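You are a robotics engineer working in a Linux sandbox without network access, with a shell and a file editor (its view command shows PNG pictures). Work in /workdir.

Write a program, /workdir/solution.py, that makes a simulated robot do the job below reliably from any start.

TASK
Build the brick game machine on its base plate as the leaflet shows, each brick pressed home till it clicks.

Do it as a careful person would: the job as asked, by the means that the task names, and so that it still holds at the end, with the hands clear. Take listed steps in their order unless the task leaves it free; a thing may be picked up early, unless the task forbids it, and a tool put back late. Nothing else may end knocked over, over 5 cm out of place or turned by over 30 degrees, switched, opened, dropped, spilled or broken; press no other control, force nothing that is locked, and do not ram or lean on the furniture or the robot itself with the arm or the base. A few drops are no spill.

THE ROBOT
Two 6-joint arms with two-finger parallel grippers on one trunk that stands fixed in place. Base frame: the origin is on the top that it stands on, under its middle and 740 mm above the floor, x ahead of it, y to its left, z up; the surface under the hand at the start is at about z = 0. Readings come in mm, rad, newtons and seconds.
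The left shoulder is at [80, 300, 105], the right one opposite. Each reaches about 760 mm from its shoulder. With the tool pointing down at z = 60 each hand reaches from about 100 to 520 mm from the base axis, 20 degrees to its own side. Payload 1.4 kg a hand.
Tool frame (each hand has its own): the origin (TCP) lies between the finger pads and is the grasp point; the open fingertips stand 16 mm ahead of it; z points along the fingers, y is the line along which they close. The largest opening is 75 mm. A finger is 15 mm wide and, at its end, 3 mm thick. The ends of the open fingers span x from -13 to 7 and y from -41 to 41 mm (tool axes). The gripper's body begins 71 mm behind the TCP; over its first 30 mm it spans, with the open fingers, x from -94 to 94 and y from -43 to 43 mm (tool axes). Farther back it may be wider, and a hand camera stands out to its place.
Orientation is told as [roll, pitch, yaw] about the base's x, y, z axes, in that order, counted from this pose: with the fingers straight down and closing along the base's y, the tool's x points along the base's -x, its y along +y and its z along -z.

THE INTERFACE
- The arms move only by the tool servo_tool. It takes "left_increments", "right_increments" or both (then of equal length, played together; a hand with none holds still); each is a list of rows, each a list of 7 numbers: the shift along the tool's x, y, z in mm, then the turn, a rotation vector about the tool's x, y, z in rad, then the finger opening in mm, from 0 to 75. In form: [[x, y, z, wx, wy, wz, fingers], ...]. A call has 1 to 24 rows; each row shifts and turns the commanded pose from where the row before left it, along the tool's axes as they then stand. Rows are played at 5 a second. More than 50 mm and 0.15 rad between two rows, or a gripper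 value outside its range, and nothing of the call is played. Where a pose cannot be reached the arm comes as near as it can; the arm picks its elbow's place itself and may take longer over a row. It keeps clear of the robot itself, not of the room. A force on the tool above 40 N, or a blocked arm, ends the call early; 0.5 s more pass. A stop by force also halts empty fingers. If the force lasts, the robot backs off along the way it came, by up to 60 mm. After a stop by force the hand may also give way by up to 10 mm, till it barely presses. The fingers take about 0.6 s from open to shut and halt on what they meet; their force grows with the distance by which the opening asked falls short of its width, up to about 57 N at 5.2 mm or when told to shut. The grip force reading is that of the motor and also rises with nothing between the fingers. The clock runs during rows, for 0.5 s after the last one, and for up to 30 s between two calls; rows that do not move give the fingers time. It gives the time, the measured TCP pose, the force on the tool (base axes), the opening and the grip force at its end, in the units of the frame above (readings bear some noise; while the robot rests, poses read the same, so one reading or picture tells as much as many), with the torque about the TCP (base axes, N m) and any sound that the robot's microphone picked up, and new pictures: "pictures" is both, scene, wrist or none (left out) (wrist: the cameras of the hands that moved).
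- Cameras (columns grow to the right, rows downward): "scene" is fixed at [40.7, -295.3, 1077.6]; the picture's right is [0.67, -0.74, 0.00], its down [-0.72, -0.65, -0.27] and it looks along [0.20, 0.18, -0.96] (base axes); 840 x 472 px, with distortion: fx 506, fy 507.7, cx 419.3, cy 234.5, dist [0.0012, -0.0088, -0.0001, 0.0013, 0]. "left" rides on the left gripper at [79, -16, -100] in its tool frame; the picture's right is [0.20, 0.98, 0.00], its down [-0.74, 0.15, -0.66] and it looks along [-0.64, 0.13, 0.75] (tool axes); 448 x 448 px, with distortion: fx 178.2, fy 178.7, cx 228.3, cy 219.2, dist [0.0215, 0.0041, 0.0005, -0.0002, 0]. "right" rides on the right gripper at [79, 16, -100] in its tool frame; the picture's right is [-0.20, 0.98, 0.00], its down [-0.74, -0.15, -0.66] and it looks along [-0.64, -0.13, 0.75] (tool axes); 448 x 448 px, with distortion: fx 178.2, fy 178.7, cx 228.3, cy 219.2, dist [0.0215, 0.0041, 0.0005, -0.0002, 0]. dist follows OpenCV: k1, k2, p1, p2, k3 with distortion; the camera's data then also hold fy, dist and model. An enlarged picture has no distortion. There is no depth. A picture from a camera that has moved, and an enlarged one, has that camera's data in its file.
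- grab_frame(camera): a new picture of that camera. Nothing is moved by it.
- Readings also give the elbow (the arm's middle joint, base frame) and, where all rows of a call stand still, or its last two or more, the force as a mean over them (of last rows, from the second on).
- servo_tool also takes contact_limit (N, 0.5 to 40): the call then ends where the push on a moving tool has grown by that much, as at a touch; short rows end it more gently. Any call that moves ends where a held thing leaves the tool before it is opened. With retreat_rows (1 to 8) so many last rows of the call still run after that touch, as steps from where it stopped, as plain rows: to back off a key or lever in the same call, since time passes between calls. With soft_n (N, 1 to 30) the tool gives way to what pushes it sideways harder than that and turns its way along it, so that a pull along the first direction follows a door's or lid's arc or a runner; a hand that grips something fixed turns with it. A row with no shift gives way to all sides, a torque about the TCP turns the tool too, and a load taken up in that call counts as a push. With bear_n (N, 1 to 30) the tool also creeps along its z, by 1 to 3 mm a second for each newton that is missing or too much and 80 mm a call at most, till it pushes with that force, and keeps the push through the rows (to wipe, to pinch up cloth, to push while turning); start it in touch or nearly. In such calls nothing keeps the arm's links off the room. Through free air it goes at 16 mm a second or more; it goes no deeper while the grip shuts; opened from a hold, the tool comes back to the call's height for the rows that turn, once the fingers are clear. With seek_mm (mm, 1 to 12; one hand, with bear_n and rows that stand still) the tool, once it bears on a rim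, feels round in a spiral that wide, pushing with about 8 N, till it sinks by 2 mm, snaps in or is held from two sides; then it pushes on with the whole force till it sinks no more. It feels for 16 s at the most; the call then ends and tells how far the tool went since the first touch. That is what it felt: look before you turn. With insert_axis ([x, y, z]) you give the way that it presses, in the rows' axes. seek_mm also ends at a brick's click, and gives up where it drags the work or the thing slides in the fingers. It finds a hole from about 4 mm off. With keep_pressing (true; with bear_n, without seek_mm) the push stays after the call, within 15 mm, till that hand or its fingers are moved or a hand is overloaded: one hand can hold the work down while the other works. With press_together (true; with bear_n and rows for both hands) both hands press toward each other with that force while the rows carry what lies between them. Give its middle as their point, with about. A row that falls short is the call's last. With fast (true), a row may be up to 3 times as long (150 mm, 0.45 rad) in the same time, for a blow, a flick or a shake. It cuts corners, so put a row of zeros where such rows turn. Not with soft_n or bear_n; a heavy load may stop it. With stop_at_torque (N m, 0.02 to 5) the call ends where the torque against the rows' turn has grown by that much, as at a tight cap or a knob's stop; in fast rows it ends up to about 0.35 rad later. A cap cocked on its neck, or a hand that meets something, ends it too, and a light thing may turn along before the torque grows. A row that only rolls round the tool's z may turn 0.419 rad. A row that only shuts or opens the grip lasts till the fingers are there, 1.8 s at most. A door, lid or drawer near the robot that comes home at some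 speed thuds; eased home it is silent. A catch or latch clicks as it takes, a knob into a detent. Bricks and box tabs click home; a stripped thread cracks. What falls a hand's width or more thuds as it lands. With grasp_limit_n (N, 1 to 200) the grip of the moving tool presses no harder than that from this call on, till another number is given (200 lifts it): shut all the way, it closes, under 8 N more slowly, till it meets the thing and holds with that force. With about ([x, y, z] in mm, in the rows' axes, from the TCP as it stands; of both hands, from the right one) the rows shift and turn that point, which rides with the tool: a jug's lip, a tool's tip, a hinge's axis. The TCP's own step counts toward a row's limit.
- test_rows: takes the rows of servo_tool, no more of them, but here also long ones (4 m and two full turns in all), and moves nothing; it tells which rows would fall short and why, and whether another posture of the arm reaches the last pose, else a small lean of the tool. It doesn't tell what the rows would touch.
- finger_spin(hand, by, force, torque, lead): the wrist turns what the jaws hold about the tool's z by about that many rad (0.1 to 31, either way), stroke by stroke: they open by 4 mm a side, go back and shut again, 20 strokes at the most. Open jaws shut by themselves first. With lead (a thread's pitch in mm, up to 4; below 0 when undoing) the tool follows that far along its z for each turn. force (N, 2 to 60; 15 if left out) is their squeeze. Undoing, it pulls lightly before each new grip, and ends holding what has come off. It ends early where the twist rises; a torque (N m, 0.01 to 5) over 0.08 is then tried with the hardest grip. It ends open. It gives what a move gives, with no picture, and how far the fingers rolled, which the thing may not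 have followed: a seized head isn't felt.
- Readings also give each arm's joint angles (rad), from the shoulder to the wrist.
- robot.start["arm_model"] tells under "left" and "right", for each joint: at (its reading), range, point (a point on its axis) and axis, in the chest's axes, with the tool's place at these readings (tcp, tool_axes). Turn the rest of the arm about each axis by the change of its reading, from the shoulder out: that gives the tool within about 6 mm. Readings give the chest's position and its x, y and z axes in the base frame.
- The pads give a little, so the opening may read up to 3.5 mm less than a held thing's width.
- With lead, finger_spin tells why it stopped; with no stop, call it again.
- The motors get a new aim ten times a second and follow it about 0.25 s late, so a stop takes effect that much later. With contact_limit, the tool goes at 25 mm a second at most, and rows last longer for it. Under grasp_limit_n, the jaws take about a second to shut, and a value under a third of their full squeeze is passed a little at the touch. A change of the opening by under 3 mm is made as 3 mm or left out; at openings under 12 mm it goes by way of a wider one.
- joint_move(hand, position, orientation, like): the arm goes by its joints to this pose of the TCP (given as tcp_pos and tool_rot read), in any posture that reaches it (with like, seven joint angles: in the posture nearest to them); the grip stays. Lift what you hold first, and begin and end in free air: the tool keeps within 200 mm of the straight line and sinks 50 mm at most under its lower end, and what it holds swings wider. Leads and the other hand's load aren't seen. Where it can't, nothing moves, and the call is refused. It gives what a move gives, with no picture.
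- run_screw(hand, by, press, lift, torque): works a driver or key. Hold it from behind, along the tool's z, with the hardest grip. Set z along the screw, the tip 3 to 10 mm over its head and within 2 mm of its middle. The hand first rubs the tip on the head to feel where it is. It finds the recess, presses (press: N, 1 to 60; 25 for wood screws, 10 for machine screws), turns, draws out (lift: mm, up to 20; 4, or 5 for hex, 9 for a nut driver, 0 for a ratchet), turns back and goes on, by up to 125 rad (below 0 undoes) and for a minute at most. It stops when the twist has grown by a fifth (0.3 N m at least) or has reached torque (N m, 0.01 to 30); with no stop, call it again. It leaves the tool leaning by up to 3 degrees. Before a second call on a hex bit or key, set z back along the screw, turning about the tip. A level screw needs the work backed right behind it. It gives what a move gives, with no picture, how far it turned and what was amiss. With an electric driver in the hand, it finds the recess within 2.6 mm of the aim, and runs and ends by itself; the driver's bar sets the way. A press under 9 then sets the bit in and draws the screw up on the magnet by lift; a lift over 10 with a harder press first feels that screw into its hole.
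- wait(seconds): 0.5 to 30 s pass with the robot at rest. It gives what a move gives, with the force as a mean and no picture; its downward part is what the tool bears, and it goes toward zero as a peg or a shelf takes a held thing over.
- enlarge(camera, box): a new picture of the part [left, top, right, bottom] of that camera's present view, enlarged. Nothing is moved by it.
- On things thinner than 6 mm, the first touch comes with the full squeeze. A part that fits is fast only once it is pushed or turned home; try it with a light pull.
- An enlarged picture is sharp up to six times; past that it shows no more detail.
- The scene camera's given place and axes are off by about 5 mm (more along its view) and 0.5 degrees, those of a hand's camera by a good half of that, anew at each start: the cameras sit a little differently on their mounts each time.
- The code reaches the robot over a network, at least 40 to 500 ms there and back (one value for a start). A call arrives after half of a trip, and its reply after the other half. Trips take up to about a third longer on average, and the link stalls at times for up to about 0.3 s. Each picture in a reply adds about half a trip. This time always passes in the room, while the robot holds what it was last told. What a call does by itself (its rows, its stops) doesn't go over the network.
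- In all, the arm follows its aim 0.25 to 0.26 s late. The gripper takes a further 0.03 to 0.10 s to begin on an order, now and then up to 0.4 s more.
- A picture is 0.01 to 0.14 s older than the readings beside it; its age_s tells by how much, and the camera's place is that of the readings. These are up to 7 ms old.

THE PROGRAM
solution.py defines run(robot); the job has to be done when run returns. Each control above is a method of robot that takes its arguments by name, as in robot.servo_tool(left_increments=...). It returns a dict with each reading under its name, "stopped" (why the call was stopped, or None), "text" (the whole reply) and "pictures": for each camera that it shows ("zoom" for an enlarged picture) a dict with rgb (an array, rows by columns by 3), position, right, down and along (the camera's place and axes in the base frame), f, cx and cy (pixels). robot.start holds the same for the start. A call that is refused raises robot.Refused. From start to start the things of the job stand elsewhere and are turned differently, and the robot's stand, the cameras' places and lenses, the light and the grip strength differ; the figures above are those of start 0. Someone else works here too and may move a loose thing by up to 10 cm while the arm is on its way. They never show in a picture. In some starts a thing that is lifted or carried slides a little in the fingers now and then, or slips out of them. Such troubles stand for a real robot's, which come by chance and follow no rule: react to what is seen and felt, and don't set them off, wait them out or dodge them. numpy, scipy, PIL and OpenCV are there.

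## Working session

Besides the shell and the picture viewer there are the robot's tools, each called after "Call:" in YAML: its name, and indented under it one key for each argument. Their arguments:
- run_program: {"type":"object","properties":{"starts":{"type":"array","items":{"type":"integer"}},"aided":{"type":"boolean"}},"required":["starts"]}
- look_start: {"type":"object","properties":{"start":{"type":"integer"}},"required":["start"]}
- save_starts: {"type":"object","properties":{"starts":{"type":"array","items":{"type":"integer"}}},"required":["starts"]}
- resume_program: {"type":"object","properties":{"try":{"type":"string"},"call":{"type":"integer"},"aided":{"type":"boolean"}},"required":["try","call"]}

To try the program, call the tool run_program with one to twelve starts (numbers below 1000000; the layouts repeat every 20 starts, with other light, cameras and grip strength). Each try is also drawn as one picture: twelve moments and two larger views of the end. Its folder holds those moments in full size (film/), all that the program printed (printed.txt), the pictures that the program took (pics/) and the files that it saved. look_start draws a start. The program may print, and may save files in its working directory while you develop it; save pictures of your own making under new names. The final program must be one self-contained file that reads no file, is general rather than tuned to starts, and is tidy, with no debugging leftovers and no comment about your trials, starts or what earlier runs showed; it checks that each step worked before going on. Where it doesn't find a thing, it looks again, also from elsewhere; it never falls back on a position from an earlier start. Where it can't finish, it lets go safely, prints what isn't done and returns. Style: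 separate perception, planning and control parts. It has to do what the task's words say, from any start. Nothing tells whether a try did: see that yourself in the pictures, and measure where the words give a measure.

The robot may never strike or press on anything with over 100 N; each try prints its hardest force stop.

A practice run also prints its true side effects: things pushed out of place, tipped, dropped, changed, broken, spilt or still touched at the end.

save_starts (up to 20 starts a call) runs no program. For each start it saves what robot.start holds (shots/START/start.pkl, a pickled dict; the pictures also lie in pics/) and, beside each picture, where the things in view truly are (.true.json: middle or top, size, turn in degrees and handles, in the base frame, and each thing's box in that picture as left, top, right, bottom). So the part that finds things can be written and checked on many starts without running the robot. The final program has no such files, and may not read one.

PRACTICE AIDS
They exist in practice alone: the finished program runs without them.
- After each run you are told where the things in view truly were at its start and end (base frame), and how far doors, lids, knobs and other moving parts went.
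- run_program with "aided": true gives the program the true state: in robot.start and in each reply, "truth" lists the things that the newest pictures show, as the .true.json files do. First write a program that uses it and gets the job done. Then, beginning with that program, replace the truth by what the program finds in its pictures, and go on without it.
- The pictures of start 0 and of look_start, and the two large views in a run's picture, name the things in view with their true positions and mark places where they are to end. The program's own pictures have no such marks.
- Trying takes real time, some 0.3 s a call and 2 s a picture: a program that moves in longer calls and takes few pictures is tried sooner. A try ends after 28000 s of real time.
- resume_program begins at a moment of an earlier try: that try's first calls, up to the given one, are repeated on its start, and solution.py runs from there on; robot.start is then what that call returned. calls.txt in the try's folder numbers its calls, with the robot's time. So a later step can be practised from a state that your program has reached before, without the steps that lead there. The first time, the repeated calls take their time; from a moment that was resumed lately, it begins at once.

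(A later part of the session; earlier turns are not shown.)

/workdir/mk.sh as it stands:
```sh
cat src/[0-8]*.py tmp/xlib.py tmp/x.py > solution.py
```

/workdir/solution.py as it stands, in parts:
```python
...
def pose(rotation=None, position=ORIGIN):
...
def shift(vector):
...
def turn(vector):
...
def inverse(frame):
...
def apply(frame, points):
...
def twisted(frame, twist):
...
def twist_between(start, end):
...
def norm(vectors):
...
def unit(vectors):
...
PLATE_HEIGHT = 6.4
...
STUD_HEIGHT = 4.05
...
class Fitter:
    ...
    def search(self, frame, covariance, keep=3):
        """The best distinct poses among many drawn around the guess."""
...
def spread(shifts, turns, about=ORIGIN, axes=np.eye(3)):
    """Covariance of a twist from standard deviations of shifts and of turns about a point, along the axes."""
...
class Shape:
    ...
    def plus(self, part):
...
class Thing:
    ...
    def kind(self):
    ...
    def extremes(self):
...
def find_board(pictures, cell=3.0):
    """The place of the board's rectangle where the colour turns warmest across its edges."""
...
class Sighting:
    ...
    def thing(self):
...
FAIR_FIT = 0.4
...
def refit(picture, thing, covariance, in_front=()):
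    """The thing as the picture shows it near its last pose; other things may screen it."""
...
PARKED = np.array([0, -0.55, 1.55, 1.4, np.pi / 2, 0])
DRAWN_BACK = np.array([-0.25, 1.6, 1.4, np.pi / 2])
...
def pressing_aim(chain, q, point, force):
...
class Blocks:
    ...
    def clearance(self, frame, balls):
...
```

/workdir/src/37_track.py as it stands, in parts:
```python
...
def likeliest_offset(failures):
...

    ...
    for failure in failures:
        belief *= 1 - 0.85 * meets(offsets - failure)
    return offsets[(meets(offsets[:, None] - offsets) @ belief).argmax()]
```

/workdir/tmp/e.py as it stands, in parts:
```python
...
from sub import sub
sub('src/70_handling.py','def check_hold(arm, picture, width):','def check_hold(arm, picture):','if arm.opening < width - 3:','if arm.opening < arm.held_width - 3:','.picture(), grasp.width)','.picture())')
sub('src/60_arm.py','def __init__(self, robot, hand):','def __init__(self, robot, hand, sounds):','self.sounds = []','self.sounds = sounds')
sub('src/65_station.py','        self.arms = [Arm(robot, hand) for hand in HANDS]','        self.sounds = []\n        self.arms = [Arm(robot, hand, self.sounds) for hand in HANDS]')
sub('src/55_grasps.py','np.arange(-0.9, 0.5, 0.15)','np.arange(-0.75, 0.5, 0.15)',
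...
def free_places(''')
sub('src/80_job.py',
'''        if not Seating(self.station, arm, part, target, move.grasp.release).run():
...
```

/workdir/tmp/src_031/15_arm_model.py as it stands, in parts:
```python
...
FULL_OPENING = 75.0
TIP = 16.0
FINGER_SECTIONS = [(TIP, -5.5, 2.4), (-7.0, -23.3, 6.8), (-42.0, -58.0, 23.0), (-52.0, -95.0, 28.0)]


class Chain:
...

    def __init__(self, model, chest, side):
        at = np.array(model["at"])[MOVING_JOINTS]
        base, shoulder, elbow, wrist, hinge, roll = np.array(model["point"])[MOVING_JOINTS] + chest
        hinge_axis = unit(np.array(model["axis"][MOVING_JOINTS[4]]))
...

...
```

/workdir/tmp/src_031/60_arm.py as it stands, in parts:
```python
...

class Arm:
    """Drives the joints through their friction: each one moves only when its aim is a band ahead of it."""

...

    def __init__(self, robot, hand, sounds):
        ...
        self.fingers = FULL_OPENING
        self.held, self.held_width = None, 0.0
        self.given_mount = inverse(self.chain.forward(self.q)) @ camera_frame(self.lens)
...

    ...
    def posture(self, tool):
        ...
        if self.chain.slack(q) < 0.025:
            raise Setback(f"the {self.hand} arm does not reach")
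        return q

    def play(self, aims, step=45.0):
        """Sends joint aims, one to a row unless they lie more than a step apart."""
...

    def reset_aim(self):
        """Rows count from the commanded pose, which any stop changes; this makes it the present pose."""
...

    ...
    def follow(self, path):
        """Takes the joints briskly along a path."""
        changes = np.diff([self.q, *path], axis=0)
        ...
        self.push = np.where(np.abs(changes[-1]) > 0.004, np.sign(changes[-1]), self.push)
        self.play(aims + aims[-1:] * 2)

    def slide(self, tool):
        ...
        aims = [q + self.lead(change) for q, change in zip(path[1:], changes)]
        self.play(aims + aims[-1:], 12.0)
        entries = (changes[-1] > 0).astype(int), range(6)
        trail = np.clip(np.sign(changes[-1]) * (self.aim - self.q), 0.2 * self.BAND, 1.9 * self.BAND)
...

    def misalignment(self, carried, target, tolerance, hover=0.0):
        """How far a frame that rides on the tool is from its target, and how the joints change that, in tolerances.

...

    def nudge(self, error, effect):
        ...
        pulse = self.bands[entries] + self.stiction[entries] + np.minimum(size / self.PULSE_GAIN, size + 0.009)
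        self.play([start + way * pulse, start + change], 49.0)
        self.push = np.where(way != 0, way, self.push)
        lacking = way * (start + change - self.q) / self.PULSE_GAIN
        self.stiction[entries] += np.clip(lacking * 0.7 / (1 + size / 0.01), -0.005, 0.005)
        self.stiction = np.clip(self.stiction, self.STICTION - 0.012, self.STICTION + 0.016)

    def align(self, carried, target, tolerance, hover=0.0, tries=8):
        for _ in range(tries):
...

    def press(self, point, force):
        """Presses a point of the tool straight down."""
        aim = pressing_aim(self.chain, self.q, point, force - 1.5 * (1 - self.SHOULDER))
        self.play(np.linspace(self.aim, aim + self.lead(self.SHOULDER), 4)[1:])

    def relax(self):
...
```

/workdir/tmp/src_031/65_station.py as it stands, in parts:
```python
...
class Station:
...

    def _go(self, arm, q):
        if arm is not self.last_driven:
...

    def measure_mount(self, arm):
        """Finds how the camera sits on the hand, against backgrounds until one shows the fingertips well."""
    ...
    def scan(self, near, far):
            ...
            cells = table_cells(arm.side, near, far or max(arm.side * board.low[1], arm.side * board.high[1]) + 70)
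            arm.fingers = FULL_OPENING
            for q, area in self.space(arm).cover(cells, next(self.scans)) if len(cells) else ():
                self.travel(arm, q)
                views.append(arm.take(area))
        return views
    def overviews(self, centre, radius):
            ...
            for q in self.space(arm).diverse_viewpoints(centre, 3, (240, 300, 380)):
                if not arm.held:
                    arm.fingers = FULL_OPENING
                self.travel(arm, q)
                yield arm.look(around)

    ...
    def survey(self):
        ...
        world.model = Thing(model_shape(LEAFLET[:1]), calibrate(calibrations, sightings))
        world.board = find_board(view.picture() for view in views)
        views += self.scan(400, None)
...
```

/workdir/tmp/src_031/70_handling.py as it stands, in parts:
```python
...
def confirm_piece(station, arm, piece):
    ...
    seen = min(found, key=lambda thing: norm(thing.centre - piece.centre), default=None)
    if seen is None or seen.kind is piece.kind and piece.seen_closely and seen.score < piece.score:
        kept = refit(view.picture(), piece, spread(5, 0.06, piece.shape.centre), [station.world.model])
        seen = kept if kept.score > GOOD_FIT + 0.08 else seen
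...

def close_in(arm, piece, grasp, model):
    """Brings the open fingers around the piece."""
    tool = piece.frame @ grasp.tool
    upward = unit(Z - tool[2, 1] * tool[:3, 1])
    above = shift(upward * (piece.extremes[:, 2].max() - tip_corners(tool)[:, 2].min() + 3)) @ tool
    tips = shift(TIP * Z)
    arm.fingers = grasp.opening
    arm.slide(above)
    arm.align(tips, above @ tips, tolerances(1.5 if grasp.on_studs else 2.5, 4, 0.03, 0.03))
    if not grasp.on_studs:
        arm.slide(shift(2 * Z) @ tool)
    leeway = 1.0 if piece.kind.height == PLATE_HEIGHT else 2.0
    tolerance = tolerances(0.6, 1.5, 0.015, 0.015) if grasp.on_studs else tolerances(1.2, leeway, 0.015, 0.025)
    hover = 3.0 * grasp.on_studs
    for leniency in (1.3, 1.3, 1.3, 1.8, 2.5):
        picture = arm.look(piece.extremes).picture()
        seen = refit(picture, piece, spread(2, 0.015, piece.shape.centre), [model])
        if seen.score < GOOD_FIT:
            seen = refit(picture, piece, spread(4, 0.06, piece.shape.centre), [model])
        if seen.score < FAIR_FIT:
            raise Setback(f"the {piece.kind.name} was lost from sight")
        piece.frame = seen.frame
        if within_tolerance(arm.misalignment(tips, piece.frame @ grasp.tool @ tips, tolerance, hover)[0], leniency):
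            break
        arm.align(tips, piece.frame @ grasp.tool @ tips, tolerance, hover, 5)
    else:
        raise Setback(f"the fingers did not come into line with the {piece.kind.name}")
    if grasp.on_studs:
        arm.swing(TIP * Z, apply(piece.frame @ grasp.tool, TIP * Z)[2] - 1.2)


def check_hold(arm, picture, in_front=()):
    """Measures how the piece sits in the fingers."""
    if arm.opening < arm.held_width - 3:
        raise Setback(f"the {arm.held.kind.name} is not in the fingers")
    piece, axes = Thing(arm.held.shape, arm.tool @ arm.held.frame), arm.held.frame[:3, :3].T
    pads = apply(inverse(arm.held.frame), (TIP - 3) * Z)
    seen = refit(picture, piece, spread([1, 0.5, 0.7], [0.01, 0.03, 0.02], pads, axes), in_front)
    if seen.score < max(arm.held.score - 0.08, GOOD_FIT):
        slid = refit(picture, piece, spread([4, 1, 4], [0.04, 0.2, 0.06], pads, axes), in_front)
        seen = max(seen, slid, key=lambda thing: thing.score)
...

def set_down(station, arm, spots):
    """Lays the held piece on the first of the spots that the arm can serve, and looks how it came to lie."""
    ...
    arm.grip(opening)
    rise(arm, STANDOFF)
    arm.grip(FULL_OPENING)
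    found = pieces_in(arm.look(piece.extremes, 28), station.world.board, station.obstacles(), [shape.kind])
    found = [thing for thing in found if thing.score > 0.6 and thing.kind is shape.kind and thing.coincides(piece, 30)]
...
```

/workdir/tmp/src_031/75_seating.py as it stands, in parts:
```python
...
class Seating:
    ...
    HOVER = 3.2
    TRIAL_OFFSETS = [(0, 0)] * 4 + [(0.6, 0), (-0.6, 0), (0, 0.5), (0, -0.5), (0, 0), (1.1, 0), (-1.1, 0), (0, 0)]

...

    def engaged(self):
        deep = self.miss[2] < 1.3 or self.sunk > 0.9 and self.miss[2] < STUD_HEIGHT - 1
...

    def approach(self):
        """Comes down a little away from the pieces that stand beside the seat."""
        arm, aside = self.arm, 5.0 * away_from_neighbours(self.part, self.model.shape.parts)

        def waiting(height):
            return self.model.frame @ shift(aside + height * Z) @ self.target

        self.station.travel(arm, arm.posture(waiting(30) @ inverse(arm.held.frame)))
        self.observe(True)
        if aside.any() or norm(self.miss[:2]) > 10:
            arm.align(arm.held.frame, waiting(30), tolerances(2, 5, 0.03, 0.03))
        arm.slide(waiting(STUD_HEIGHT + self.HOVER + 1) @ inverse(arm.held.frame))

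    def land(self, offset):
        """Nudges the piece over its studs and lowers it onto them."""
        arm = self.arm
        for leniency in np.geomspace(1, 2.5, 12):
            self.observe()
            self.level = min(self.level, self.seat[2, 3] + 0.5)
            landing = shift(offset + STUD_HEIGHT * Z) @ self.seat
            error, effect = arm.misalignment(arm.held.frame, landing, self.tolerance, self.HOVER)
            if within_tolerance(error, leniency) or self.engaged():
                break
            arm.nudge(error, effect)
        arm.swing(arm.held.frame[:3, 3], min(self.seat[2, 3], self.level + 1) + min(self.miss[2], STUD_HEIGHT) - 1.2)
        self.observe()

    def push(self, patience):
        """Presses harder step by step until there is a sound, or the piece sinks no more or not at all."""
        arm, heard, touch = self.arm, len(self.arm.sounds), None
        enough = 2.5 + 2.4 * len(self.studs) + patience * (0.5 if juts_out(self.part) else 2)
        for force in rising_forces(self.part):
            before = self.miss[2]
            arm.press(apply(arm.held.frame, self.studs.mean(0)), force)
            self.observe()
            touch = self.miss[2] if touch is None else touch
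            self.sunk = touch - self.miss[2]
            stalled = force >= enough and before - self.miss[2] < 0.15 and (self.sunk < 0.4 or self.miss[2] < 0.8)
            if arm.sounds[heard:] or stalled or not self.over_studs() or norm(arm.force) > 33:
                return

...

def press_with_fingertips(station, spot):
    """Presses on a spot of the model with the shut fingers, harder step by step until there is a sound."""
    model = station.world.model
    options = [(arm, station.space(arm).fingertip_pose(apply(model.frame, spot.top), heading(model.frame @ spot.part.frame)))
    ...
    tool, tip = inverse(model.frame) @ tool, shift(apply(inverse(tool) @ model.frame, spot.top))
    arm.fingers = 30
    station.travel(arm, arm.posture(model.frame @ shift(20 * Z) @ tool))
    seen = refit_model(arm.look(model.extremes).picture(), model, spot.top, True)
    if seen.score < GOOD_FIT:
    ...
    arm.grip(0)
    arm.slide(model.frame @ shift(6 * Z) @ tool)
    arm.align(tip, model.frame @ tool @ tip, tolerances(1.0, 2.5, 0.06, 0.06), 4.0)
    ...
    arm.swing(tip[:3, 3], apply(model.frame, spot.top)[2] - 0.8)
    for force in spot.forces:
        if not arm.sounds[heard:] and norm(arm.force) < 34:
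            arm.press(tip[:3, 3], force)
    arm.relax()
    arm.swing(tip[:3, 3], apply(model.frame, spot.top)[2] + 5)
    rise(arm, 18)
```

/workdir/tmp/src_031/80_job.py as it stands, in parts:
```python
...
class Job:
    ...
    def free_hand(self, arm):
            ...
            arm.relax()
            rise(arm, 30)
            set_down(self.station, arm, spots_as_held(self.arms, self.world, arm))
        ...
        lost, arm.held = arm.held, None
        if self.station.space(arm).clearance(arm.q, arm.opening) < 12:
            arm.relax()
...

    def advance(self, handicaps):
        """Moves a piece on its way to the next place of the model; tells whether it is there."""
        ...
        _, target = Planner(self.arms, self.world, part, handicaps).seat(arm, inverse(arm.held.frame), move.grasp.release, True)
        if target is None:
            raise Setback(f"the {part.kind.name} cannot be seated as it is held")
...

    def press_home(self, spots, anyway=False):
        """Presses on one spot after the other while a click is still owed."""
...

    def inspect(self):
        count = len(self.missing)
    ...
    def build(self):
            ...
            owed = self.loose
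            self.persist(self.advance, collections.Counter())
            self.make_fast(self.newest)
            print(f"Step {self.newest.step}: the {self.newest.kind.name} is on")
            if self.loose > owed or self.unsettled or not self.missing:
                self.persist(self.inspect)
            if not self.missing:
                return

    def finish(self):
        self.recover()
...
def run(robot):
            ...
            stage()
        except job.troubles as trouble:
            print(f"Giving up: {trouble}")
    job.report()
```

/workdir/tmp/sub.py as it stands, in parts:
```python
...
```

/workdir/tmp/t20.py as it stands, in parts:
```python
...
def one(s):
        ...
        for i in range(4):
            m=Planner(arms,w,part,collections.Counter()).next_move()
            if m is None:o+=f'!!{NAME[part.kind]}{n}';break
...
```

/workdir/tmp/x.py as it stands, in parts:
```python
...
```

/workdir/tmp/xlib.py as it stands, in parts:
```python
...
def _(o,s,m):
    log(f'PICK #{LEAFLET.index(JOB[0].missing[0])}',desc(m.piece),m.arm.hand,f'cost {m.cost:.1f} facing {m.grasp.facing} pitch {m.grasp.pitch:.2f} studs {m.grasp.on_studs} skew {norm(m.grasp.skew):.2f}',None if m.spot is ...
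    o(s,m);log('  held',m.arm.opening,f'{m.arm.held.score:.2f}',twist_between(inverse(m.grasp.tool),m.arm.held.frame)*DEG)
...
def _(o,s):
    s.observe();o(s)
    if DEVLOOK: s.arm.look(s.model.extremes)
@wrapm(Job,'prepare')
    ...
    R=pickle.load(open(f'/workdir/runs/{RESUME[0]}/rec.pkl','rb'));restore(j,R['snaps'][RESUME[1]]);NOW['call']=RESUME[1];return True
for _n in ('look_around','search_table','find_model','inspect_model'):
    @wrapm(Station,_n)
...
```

```bash
cd /workdir && cat > tmp/e2.py <<'E'
import sys;sys.path.insert(0,'tmp')
from sub import sub
sub('src/60_arm.py',
'''class Arm:
''','''class OutOfReach(Setback):
    """An arm cannot take a pose, or the robot keeps it from there."""


class Arm:
''',
'self.held, self.held_width = None, 0.0','self.held = self.grasp = None',
'raise Setback(f"the {self.hand} arm does not reach")','raise OutOfReach(f"the {self.hand} arm does not reach")',
('    def play(self','    def reset_aim'),
'''    def _rows(self, aims):
        poses = [self.chain.forward(q) for q in [self.aim, *aims]]
        return {f"{self.hand}_increments": [[*twist_between(a, b).tolist(), float(self.fingers)]
                                            for a, b in zip(poses, poses[1:])]}

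    def allows(self, way, aims):
        """Whether the robot would take these joint aims at the end of a way, with the fingers as they are."""
        short = re.search(r"short: rows? ([\\d, ]+)", self.robot.test_rows(**self._rows([*way, *aims]))["text"])
        return short is None or max(map(int, re.findall(r"\\d+", short[1]))) <= len(way)

    def play(self, aims, step=45.0):
        """Sends joint aims, one to a row unless they lie more than a step apart. Tells whether none fell short."""
        aims = self._paced(np.clip(aims, *(self.chain.limits + [0.012, -0.012]).T), step)
        for first in range(0, len(aims), 24):
            self._read(self.robot.servo_tool(**self._rows(aims[first:first + 24])))
            self.aim = np.array(aims[first:first + 24][-1])
            if self.reply["stopped"]:
                self.aim = self.q.copy()
                raise Setback(f"the {self.hand} arm was stopped: {self.reply['stopped']}")
            if f"{self.hand} hand out of reach" in self.reply["text"]:
                self.reset_aim()
                return False
        return True

''',
'"""Takes the joints briskly along a path."""','"""Takes the joints briskly along a path, and tells whether they got to its end."""',
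'        self.play(aims + aims[-1:] * 2)\n','        return self.play(aims + aims[-1:] * 2) or np.abs(self.q - path[-1]).max() < 0.06\n',
('        self.play(aims + aims[-1:], 12.0)\n','    def misalignment'),
'''        if self.play(aims + aims[-1:], 12.0):
            entries = (changes[-1] > 0).astype(int), range(6)
            trail = np.clip(np.sign(changes[-1]) * (self.aim - self.q), 0.2 * self.BAND, 1.9 * self.BAND)
            self.bands[entries] += 0.4 * (trail - self.bands[entries]) * (np.abs(changes[-1]) > 0.015)
        elif norm(twist_between(self.tool, tool)[:3]) > 12:
            raise OutOfReach(f"the {self.hand} arm fell short of its aim")

''',
'''        self.play([start + way * pulse, start + change], 49.0)
        self.push = np.where(way != 0, way, self.push)
        lacking = way * (start + change - self.q) / self.PULSE_GAIN
        self.stiction[entries] += np.clip(lacking * 0.7 / (1 + size / 0.01), -0.005, 0.005)
        self.stiction = np.clip(self.stiction, self.STICTION - 0.012, self.STICTION + 0.016)
''','''        self.push = np.where(way != 0, way, self.push)
        if self.play([start + way * pulse, start + change], 49.0):
            lacking = way * (start + change - self.q) / self.PULSE_GAIN
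            self.stiction[entries] += np.clip(lacking * 0.7 / (1 + size / 0.01), -0.005, 0.005)
            self.stiction = np.clip(self.stiction, self.STICTION - 0.012, self.STICTION + 0.016)
''',
'''    def press(self, point, force):
''','''    def swing_up(self, height):
        self.swing(TIP * Z, apply(self.tool, TIP * Z)[2] + height)

    def rise(self, height):
        """Lifts the tool straight up or, where the arm cannot do that, by the shoulder alone."""
        goal = shift(height * Z) @ self.tool
        try:
            self.slide(goal)
        except OutOfReach:
            self.swing(TIP * Z, apply(goal, TIP * Z)[2])

    def press(self, point, force):
''',
'''        aim = pressing_aim(self.chain, self.q, point, force - 1.5 * (1 - self.SHOULDER))
        self.play(np.linspace(self.aim, aim + self.lead(self.SHOULDER), 4)[1:])
''','''        aim = pressing_aim(self.chain, self.q, point, force - 1.5 * (1 - self.SHOULDER)) + self.lead(self.SHOULDER)
        self.play([*np.linspace(self.aim, aim, 4)[1:], aim, aim])
''')
sub('src/65_station.py',
('    def _go(self','    def measure_mount'),
'''    def _take_over(self, arm):
        if arm is not self.last_driven:
            arm.reset_aim()
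            self.last_driven = arm

    def _go(self, arm, q):
        self._take_over(arm)
        load = arm.held.extremes if arm.held else NO_LOAD
        for _ in range(3):
            if arm.follow(self.space(arm).route(arm.q, q, max(arm.opening, arm.fingers), load)):
                return
            arm.swing_up(20)
        raise OutOfReach(f"the {arm.hand} arm finds no way")

    def park(self, arm):
        if np.abs(arm.q - PARKED).max() > 0.08:
            self._go(arm, PARKED)

    def travel(self, arm, q, opening=None):
        """Takes an arm to a posture. Its fingers, if empty, go to the opening once they have room for that."""
        for other in self.arms:
            if other is not arm:
                self.park(other)
        if opening is not None and not arm.held:
            space = self.space(arm)
            if min(space.room_clearance(arm.q, each) for each in np.linspace(arm.opening, opening, 5)) < 0:
                self._take_over(arm)
                arm.swing_up(25)
            arm.fingers = opening
        self._go(arm, q)

    def can_take(self, move):
        """Asks the robot whether it lets the hand come to a grasp, if that lies close to the robot itself."""
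        arm, opening, tool = move.arm, move.grasp.opening, move.piece.frame @ move.grasp.tool
        q, above = (arm.calibration.solve(shift(height * Z) @ tool) for height in (0, STANDOFF))
        space = self.space(arm)
        if min(space.own_clearance(q, opening), space.own_clearance(above, opening)) > 30:
            return True
        for each in self.working_arm_first():
            self.park(each)
        self._take_over(arm)
        arm.grip(opening)
        drawn_back = np.r_[above[0], DRAWN_BACK, above[5]]
        way = [*np.linspace(arm.aim, drawn_back, 3)[1:], *np.linspace(drawn_back, above, 4)[1:-1]]
        return arm.allows(way, [above, above + arm.lead(above - drawn_back), q + arm.lead(q - above),
                                q + arm.lead(arm.SHOULDER), q + arm.lead(above - q)])

''',
'''            arm.fingers = FULL_OPENING
            for q, area in self.space(arm).cover(cells, next(self.scans)) if len(cells) else ():
                self.travel(arm, q)
''','''            for q, area in self.space(arm).cover(cells, next(self.scans)) if len(cells) else ():
                self.travel(arm, q, FULL_OPENING)
''',
'''                if not arm.held:
                    arm.fingers = FULL_OPENING
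                self.travel(arm, q)
''','''                self.travel(arm, q, FULL_OPENING)
''',
'find_board(view.picture() for view in views)','find_board((view.picture() for view in views), world.model)')
sub('src/70_handling.py',
'''    if seen is None or seen.kind is piece.kind and piece.seen_closely and seen.score < piece.score:
''','''    if seen is None or seen.kind is piece.kind and (piece.seen_closely and seen.score < piece.score
                                                    or seen.frame[2, 2] < -0.9 < piece.frame[2, 2]):
''',
('def close_in(','def set_down('),
'''def close_in(arm, piece, grasp, model):
    """Brings the open fingers around the piece. For a shallow grasp they feel their way down at the end."""
    tool, tips = piece.frame @ grasp.tool, shift(TIP * Z)
    upward = unit(Z - tool[2, 1] * tool[:3, 1])
    above = shift(upward * (piece.extremes[:, 2].max() - tip_corners(tool)[:, 2].min() + 3)) @ tool
    hover = 4.5 * (grasp.on_studs or piece.kind.height == PLATE_HEIGHT)
    arm.fingers = grasp.opening
    arm.slide(above)
    arm.align(tips, above @ tips, tolerances(1.5 if grasp.on_studs else 2.5, 4, 0.03, 0.03))
    if not grasp.on_studs:
        arm.slide(shift((2 + hover) * Z) @ tool)
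    tolerance = tolerances(0.7, 2, 0.02, 0.02) if grasp.on_studs else tolerances(1.2, 2, 0.02, 0.03)
    for leniency in (1.3, 1.3, 1.6, 2, 3):
        picture = arm.look(piece.extremes).picture()
        seen = refit(picture, piece, spread(2, 0.015, piece.shape.centre), [model])
        if seen.score < GOOD_FIT:
            seen = refit(picture, piece, spread(4, 0.06, piece.shape.centre), [model])
        if seen.score < FAIR_FIT:
            raise Setback(f"the {piece.kind.name} was lost from sight")
        piece.frame = seen.frame
        if within_tolerance(arm.misalignment(tips, piece.frame @ grasp.tool @ tips, tolerance, hover)[0], leniency):
            break
        arm.align(tips, piece.frame @ grasp.tool @ tips, tolerance, hover, 5)
    else:
        raise Setback(f"the fingers did not come into line with the {piece.kind.name}")
    if hover:
        arm.swing(TIP * Z, apply(piece.frame @ grasp.tool, TIP * Z)[2] - 3.5)
        arm.relax()


def squared(held, grasp):
    """The held piece's pose, turned and slid so that the gripped faces lie flat on the pads."""
    frame = shift(PADS) @ turn(np.cross(held.frame[:3, :3] @ grasp.across, Y)) @ shift(-PADS) @ held.frame
    return shift(-Y * apply(frame, held.kind.centre)[1]) @ frame


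def check_hold(arm, picture, in_front=()):
    """Measures how the piece sits in the fingers."""
    if arm.opening < arm.grasp.width - 3:
        raise Setback(f"the {arm.held.kind.name} is not in the fingers")
    frame = arm.held.frame if arm.grasp.on_studs else squared(arm.held, arm.grasp)
    piece, axes, pads = Thing(arm.held.shape, arm.tool @ frame), frame[:3, :3].T, apply(inverse(frame), PADS)
    seen = refit(picture, piece, spread([1, 0.5, 0.7], [0.01, 0.03, 0.02], pads, axes), in_front)
    if seen.score < max(arm.held.score - 0.08, GOOD_FIT):
        slid = refit(picture, piece, spread([4, 1, 4], [0.04, 0.2, 0.06], pads, axes), in_front)
        seen = max(seen, slid, key=lambda thing: thing.score)
    if seen.score < FAIR_FIT:
        raise Setback(f"the {piece.kind.name} sits askew in the fingers")
    arm.held = Thing(seen.shape, inverse(arm.tool) @ seen.frame, seen.score)
    return seen


def pick_up(station, move):
    arm, piece, grasp, space = move.arm, move.piece, move.grasp, station.space(move.arm)
    above = arm.posture(shift(STANDOFF * Z) @ piece.frame @ grasp.tool)
    roomy = space.room_clearance(above, FULL_OPENING) > 12 and space.own_clearance(above, FULL_OPENING) > 25
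    station.travel(arm, above, FULL_OPENING if roomy else grasp.opening)
    confirm_piece(station, arm, piece)
    close_in(arm, piece, grasp, station.world.model)
    arm.grip(0)
    if abs(arm.opening + 1 - grasp.width) > 2:
        raise Setback(f"the fingers closed to {arm.opening:.0f} mm on the {piece.kind.name}")
    station.world.pieces.remove(piece)
    arm.held, arm.grasp = Thing(piece.shape, inverse(arm.tool) @ piece.frame, 0.8), grasp
    arm.held.frame = squared(arm.held, grasp)
    arm.rise(STANDOFF)
    check_hold(arm, arm.look(apply(arm.tool, arm.held.extremes)).picture())


''',
'''    rise(arm, STANDOFF)
    arm.grip(FULL_OPENING)
''','''    arm.rise(STANDOFF)
    arm.grip(FULL_OPENING)
''')
sub('src/15_arm_model.py','TIP = 16.0\n','TIP = 16.0\nPADS = (TIP - 3) * Z\n')
sub('src/75_seating.py',
('    TRIAL_OFFSETS','\n\n    def __init__'),'    TRIES = 12',
'''    def engaged(self):''','''    def astray(self):
        return self.miss is None or self.miss[2] > 15

    def engaged(self):''',
('    def approach(self','def press_with_fingertips'),
'''    def approach(self):
        """Comes down a little away from the pieces that stand beside the seat."""
        arm, aside = self.arm, 5.0 * away_from_neighbours(self.part, self.model.shape.parts)

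        def waiting(height):
            return self.model.frame @ shift(aside + height * Z) @ self.target

        if self.miss is not None:
            arm.rise(12)
        self.station.travel(arm, arm.posture(waiting(30) @ inverse(arm.held.frame)))
        self.observe(True)
        if aside.any() or norm(self.miss[:2]) > 10:
            arm.align(arm.held.frame, waiting(30), tolerances(2, 5, 0.03, 0.03))
        arm.slide(waiting(13) @ inverse(arm.held.frame))
        arm.align(arm.held.frame, waiting(STUD_HEIGHT), tolerances(2, 5, 0.03, 0.03), 13 - STUD_HEIGHT, 3)
        arm.swing(arm.held.frame[:3, 3], waiting(STUD_HEIGHT + self.HOVER + 0.5)[2, 3])

    def landing(self, offset):
        """The pose on the studs' tops. It leans back, as the shoulder will tip the piece while it goes down."""
        shoulder = self.arm.chain.jacobian(self.arm.q, self.arm.held.frame[:3, 3])[:, 1]
        lean = self.seat[:3, :3].T @ shoulder[3:] * 0.6 * STUD_HEIGHT / shoulder[2]
        return twisted(self.seat, np.r_[offset, STUD_HEIGHT, lean])

    def land(self, offset):
        """Nudges the piece over its studs and lowers it onto them, unless it is caught high above them."""
        arm = self.arm
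        for leniency in np.geomspace(1, 2.5, 12):
            self.observe()
            if self.astray() and leniency > 1.1:
                return
            self.level = min(self.level, self.seat[2, 3] + 0.5)
            error, effect = arm.misalignment(arm.held.frame, self.landing(offset), self.tolerance, self.HOVER)
            if within_tolerance(error, leniency) or self.engaged():
                break
            arm.nudge(error, effect)
        arm.swing(arm.held.frame[:3, 3], min(self.seat[2, 3], self.level + 1) + min(self.miss[2], STUD_HEIGHT) - 1.2)
        self.observe()

    def push(self, patience):
        """Presses harder step by step, to one step past the click or until the piece sinks no more or not at all."""
        arm, heard, touch = self.arm, len(self.arm.sounds), None
        enough = 2.5 + 2.4 * len(self.studs) + patience * (0.5 if juts_out(self.part) else 2)
        for force in rising_forces(self.part):
            before, clicked = self.miss[2], "click" in arm.sounds[heard:]
            arm.press(apply(arm.held.frame, self.studs.mean(0)), force)
            self.observe()
            touch = self.miss[2] if touch is None else touch
            self.sunk = touch - self.miss[2]
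            stalled = force >= enough and before - self.miss[2] < 0.15 and (self.sunk < 0.4 or self.miss[2] < 0.8)
            if clicked or stalled or "pop" in arm.sounds[heard:] or not self.over_studs() or norm(arm.force) > 33:
                return

    def feel_distance(self):
        """A piece that did not go on rests on the studs' tops, which tells how far from the camera it is."""
        arm, lowest = self.arm, apply(twisted(pose(), self.miss), self.studs)[:, 2].min()
        arm.held.frame = self.ranging.felt_higher(arm.held, 0.9 * np.clip(STUD_HEIGHT - lowest, -1, 2), arm.tool[2, :3])
        self.miss = twist_between(self.seat, arm.tool @ arm.held.frame)

    def let_go(self):
        arm, space = self.arm, self.station.space(self.arm)
        arm.relax()
        openings = [min(arm.grasp.width + play, FULL_OPENING) for play in (16, 12, 9, 6)]
        arm.held, self.model.shape = None, self.model.shape.plus(self.part)
        arm.grip(next((opening for opening in openings if space.clearance(arm.q, opening) > 1), openings[-1]))
        arm.swing_up(7)
        arm.rise(23)

    def run(self):
        """Leaves the piece on its studs with the hand above it."""
        arm, failures = self.arm, []
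        for _ in range(self.TRIES):
            if self.astray():
                self.approach()
            self.sunk, heard, offset = 0.0, len(arm.sounds), likeliest_offset(failures)
            self.land(offset)
            if self.engaged() or norm(self.miss[:2] - offset) < 1.2 and not self.astray():
                self.push(len(failures))
                if self.engaged() or "click" in arm.sounds[heard:] and self.miss[2] < STUD_HEIGHT / 2:
                    return self.let_go()
                if not self.over_studs():
                    raise ModelMoved("the model gave way")
                self.feel_distance()
                failures.append(self.miss[:2])
                arm.relax()
            arm.swing_up(self.HOVER + 0.5)
        raise Setback(f"the {self.part.kind.name} does not go onto its studs")


''',
'harder step by step until there is a sound."""\n    model','harder step by step to one step past a sound."""\n    model',
'''    arm.fingers = 30
    station.travel(arm, arm.posture(model.frame @ shift(20 * Z) @ tool))
''','''    station.travel(arm, arm.posture(model.frame @ shift(20 * Z) @ tool), 30)
''',
('    for force in spot.forces:',None),
'''    for force in spot.forces:
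        sounded = arm.sounds[heard:]
        arm.press(tip[:3, 3], force)
        if sounded or norm(arm.force) > 34:
            break
    arm.relax()
    arm.swing(tip[:3, 3], apply(model.frame, spot.top)[2] + 5)
    arm.rise(18)
''',
'model.frame @ shift(6 * Z) @ tool)','model.frame @ shift(8 * Z) @ tool)')
sub('src/80_job.py',
'rise(arm, 30)','arm.rise(30)',
'self.station.space(arm).clearance(arm.q, arm.opening) < 12','self.station.space(arm).room_clearance(arm.q, arm.opening) < 12',
('    def advance(self','        if target is None'),
'''    def advance(self, tried):
        """Moves a piece on its way to the next place of the model; tells whether it is there."""
        part = self.missing[0]
        self.world.settle()
        moves = itertools.islice(Planner(self.arms, self.world, part, tried).moves(), 60)
        move = next(filter(self.station.can_take, moves), None)
        if move is None:
            self.station.search_table(part.kind)
            return False
        arm = move.arm
        tried.append(move)
        pick_up(self.station, move)
        if move.spot is not None:
            set_down(self.station, arm, [move.spot, *spots_as_held(self.arms, self.world, arm)])
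            return False
        _, target = Planner(self.arms, self.world, part).seat(arm, inverse(arm.held.frame), move.grasp.release, True)
''',
('    def press_home(self','    def inspect(self'),
'''    def press_home(self, spots, owed):
        """Presses on one spot after the other as long as more than so many clicks are owed."""
        while spots and self.loose > owed:
            press_with_fingertips(self.station, spots.pop(0))
            self.listen()
        return True

    def make_fast(self, part):
        """Gets the click that a new part owes. The bearer of a jutting part is pressed down again in any case."""
        clicked, owed = "click" in self.station.sounds, self.loose
        self.loose += 1
        self.listen()
        spots = sorted(pressing_spots(self.world.model.shape.parts),
                       key=lambda spot: (clicked or spot.part is not part, part.step - spot.part.step > 1, juts_out(spot.part)))
        own = [spot for spot in spots if spot.part is part]
        if juts_out(part):
            self.persist(self.press_home, [] if clicked else list(own), owed)
            spots = [spot for spot in spots if clicked or spot not in own]
            self.persist(self.press_home, [spots.pop(0)], -1)
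        self.persist(self.press_home, spots[:6], owed)

''',
'self.persist(self.advance, collections.Counter())','self.persist(self.advance, [])',
'''            if self.loose > owed or self.unsettled or not self.missing:
''','''            if not self.missing:
                self.persist(self.press_home, list(pressing_spots(self.world.model.shape.parts)), 0)
            if self.loose > owed or self.unsettled or not self.missing:
''',
'''        except job.troubles as trouble:
            print(f"Giving up''','''        except Exception as trouble:
            print(f"Giving up''')
sub('tmp/xlib.py',
"for _n in ('look_around'","""@wrapm(Job,'build')
def _(o,j):
    try:o(j)
    except Exception as e:
        if not isinstance(e,Setback):print(traceback.format_exc()[-900:])
        raise
@wrapm(Arm,'allows')
def _(o,*a):
    r=o(*a);log('  allows',r);return r
@wrapm(None,'likeliest_offset')
def _(o,f):
    r=o(f)
    if f:log('    offset',r,'after',f[-1])
    return r
for _n in ('look_around'""",
"    s.observe();o(s)\n","    o(s)\n",
"f'cost {m.cost:.1f}","f'own {s.space(m.arm).own_clearance(m.arm.calibration.solve(m.piece.frame@m.grasp.tool),m.grasp.opening):.0f} cost {m.cost:.1f}")
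E
python3 tmp/e2.py && grep -n "held_width\|rise(arm\|handicaps\|next_move" src/*.py tmp/xlib.py; echo 'LIMIT=3600;RESUME=None;DEVLOOK=False' > tmp/x0.py; cp tmp/x0.py tmp/x.py; sh mk.sh; python3 -m pyflakes solution.py 2>&1 | grep -v redefinition | head; sed -n 24,40p tmp/t20.py | cut -c1-250
```

```text
python3.13: No module named pyflakes
            if m.spot is None:w.pieces.remove(m.piece);o+=f'{m.arm.hand[0]}{m.cost:.0f}';break
            o+=m.arm.hand[0].upper()+'>';m.piece.frame=m.spot
        o+=' '
    return o+f'{time.time()-t0:.0f}s'
if __name__=='__main__':print(*Pool(2).map(one,[int(a) for a in sys.argv[1:]] or range(20),1),sep='\n')
```

```bash
cd /workdir && cat > tmp/e3.py <<'E'
import sys;sys.path.insert(0,'tmp')
from sub import sub
sub('src/75_seating.py',
'''        arm.relax()
        openings = [min(arm.grasp.width + play, FULL_OPENING) for play in (16, 12, 9, 6)]
        arm.held, self.model.shape = None, self.model.shape.plus(self.part)
''','''        openings = [min(arm.grasp.width + play, FULL_OPENING) for play in (16, 12, 9, 6)]
        arm.held, self.model.shape = None, self.model.shape.plus(self.part)
        arm.relax()
''',
'''        if sounded or norm(arm.force) > 34:
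''','''        if sounded or juts_out(spot.part) and "pop" in arm.sounds[heard:] or norm(arm.force) > 34:
''')
sub('tmp/t20.py','Planner(arms,w,part,collections.Counter()).next_move()','next(Planner(arms,w,part).moves(),None)')
E
python3 tmp/e3.py; sh mk.sh; python3 - <<'E'
exec(open('/workdir/tmp/dev.py').read())
F=[]
for i in range(8):
    o=likeliest_offset(F);print(o);F.append(o)
print(likeliest_offset([np.array([-.45,0])]),likeliest_offset([np.array([-.45,0])]*2))
E
timeout 560 python3 tmp/t20.py 4 14 16 12 19 0 10 5
```

```text
[0. 0.]
[0. 0.]
[0. 0.]
[-0.3 -0.6]
[0.3  0.75]
[ 0.9  -0.45]
[-0.9   0.45]
[-0.75 -0.9 ]
[0.15 0.  ] [0.45 0.  ]
4 y11 6s r2 r4 L>r2 r3 r13 r20 L>r2 L>r3 r2 r3 r3 r5 r2 r2 r3 26s
14 y-18 5s r2 r2 r2 r2 r8 R>r5 r3 r8 r2 R>r3 r4 R>r5 r2 r3 L>r2 34s
16 y-21 7s l2 l3 l2 r2 R>l5 R>r5 l3 l7 r2 r3 r3 L>r5 L>r2 r2 R>r2 71s
12 y1 6s r2 l3 l2 r2 l5 r5 l2 R>r3 r2 r3 r5 r5 l5 r2 r13 24s
19 y-22 6s l2 l2 l2 l2 l5 r5 l2 L>r3 r2 r6 r4 l5 l11 r2 r3 12s
0 y10 5s r2 r4 r4 r1 r6 r8 L>r3 r2 r2 r3 r5 L>r2 r2 r3 r3 29s
10 y-16 5s r2 r4 l9 l3 R>r8 l8 L>r3 r2 r3 r3 r6 r2 r2 r5 r3 21s
5 y15 5s l1 l2 l2 L>l2 l5 l8 l2 l10 l2 r4 l4 l1 r8 l4 r9 14s
```

```bash
cd /workdir && sed -i 's/belief \*= 1 - 0.85 \* meets/belief *= 1 - 0.93 * meets/' src/37_track.py && sh mk.sh
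```

```text
(no output)
```

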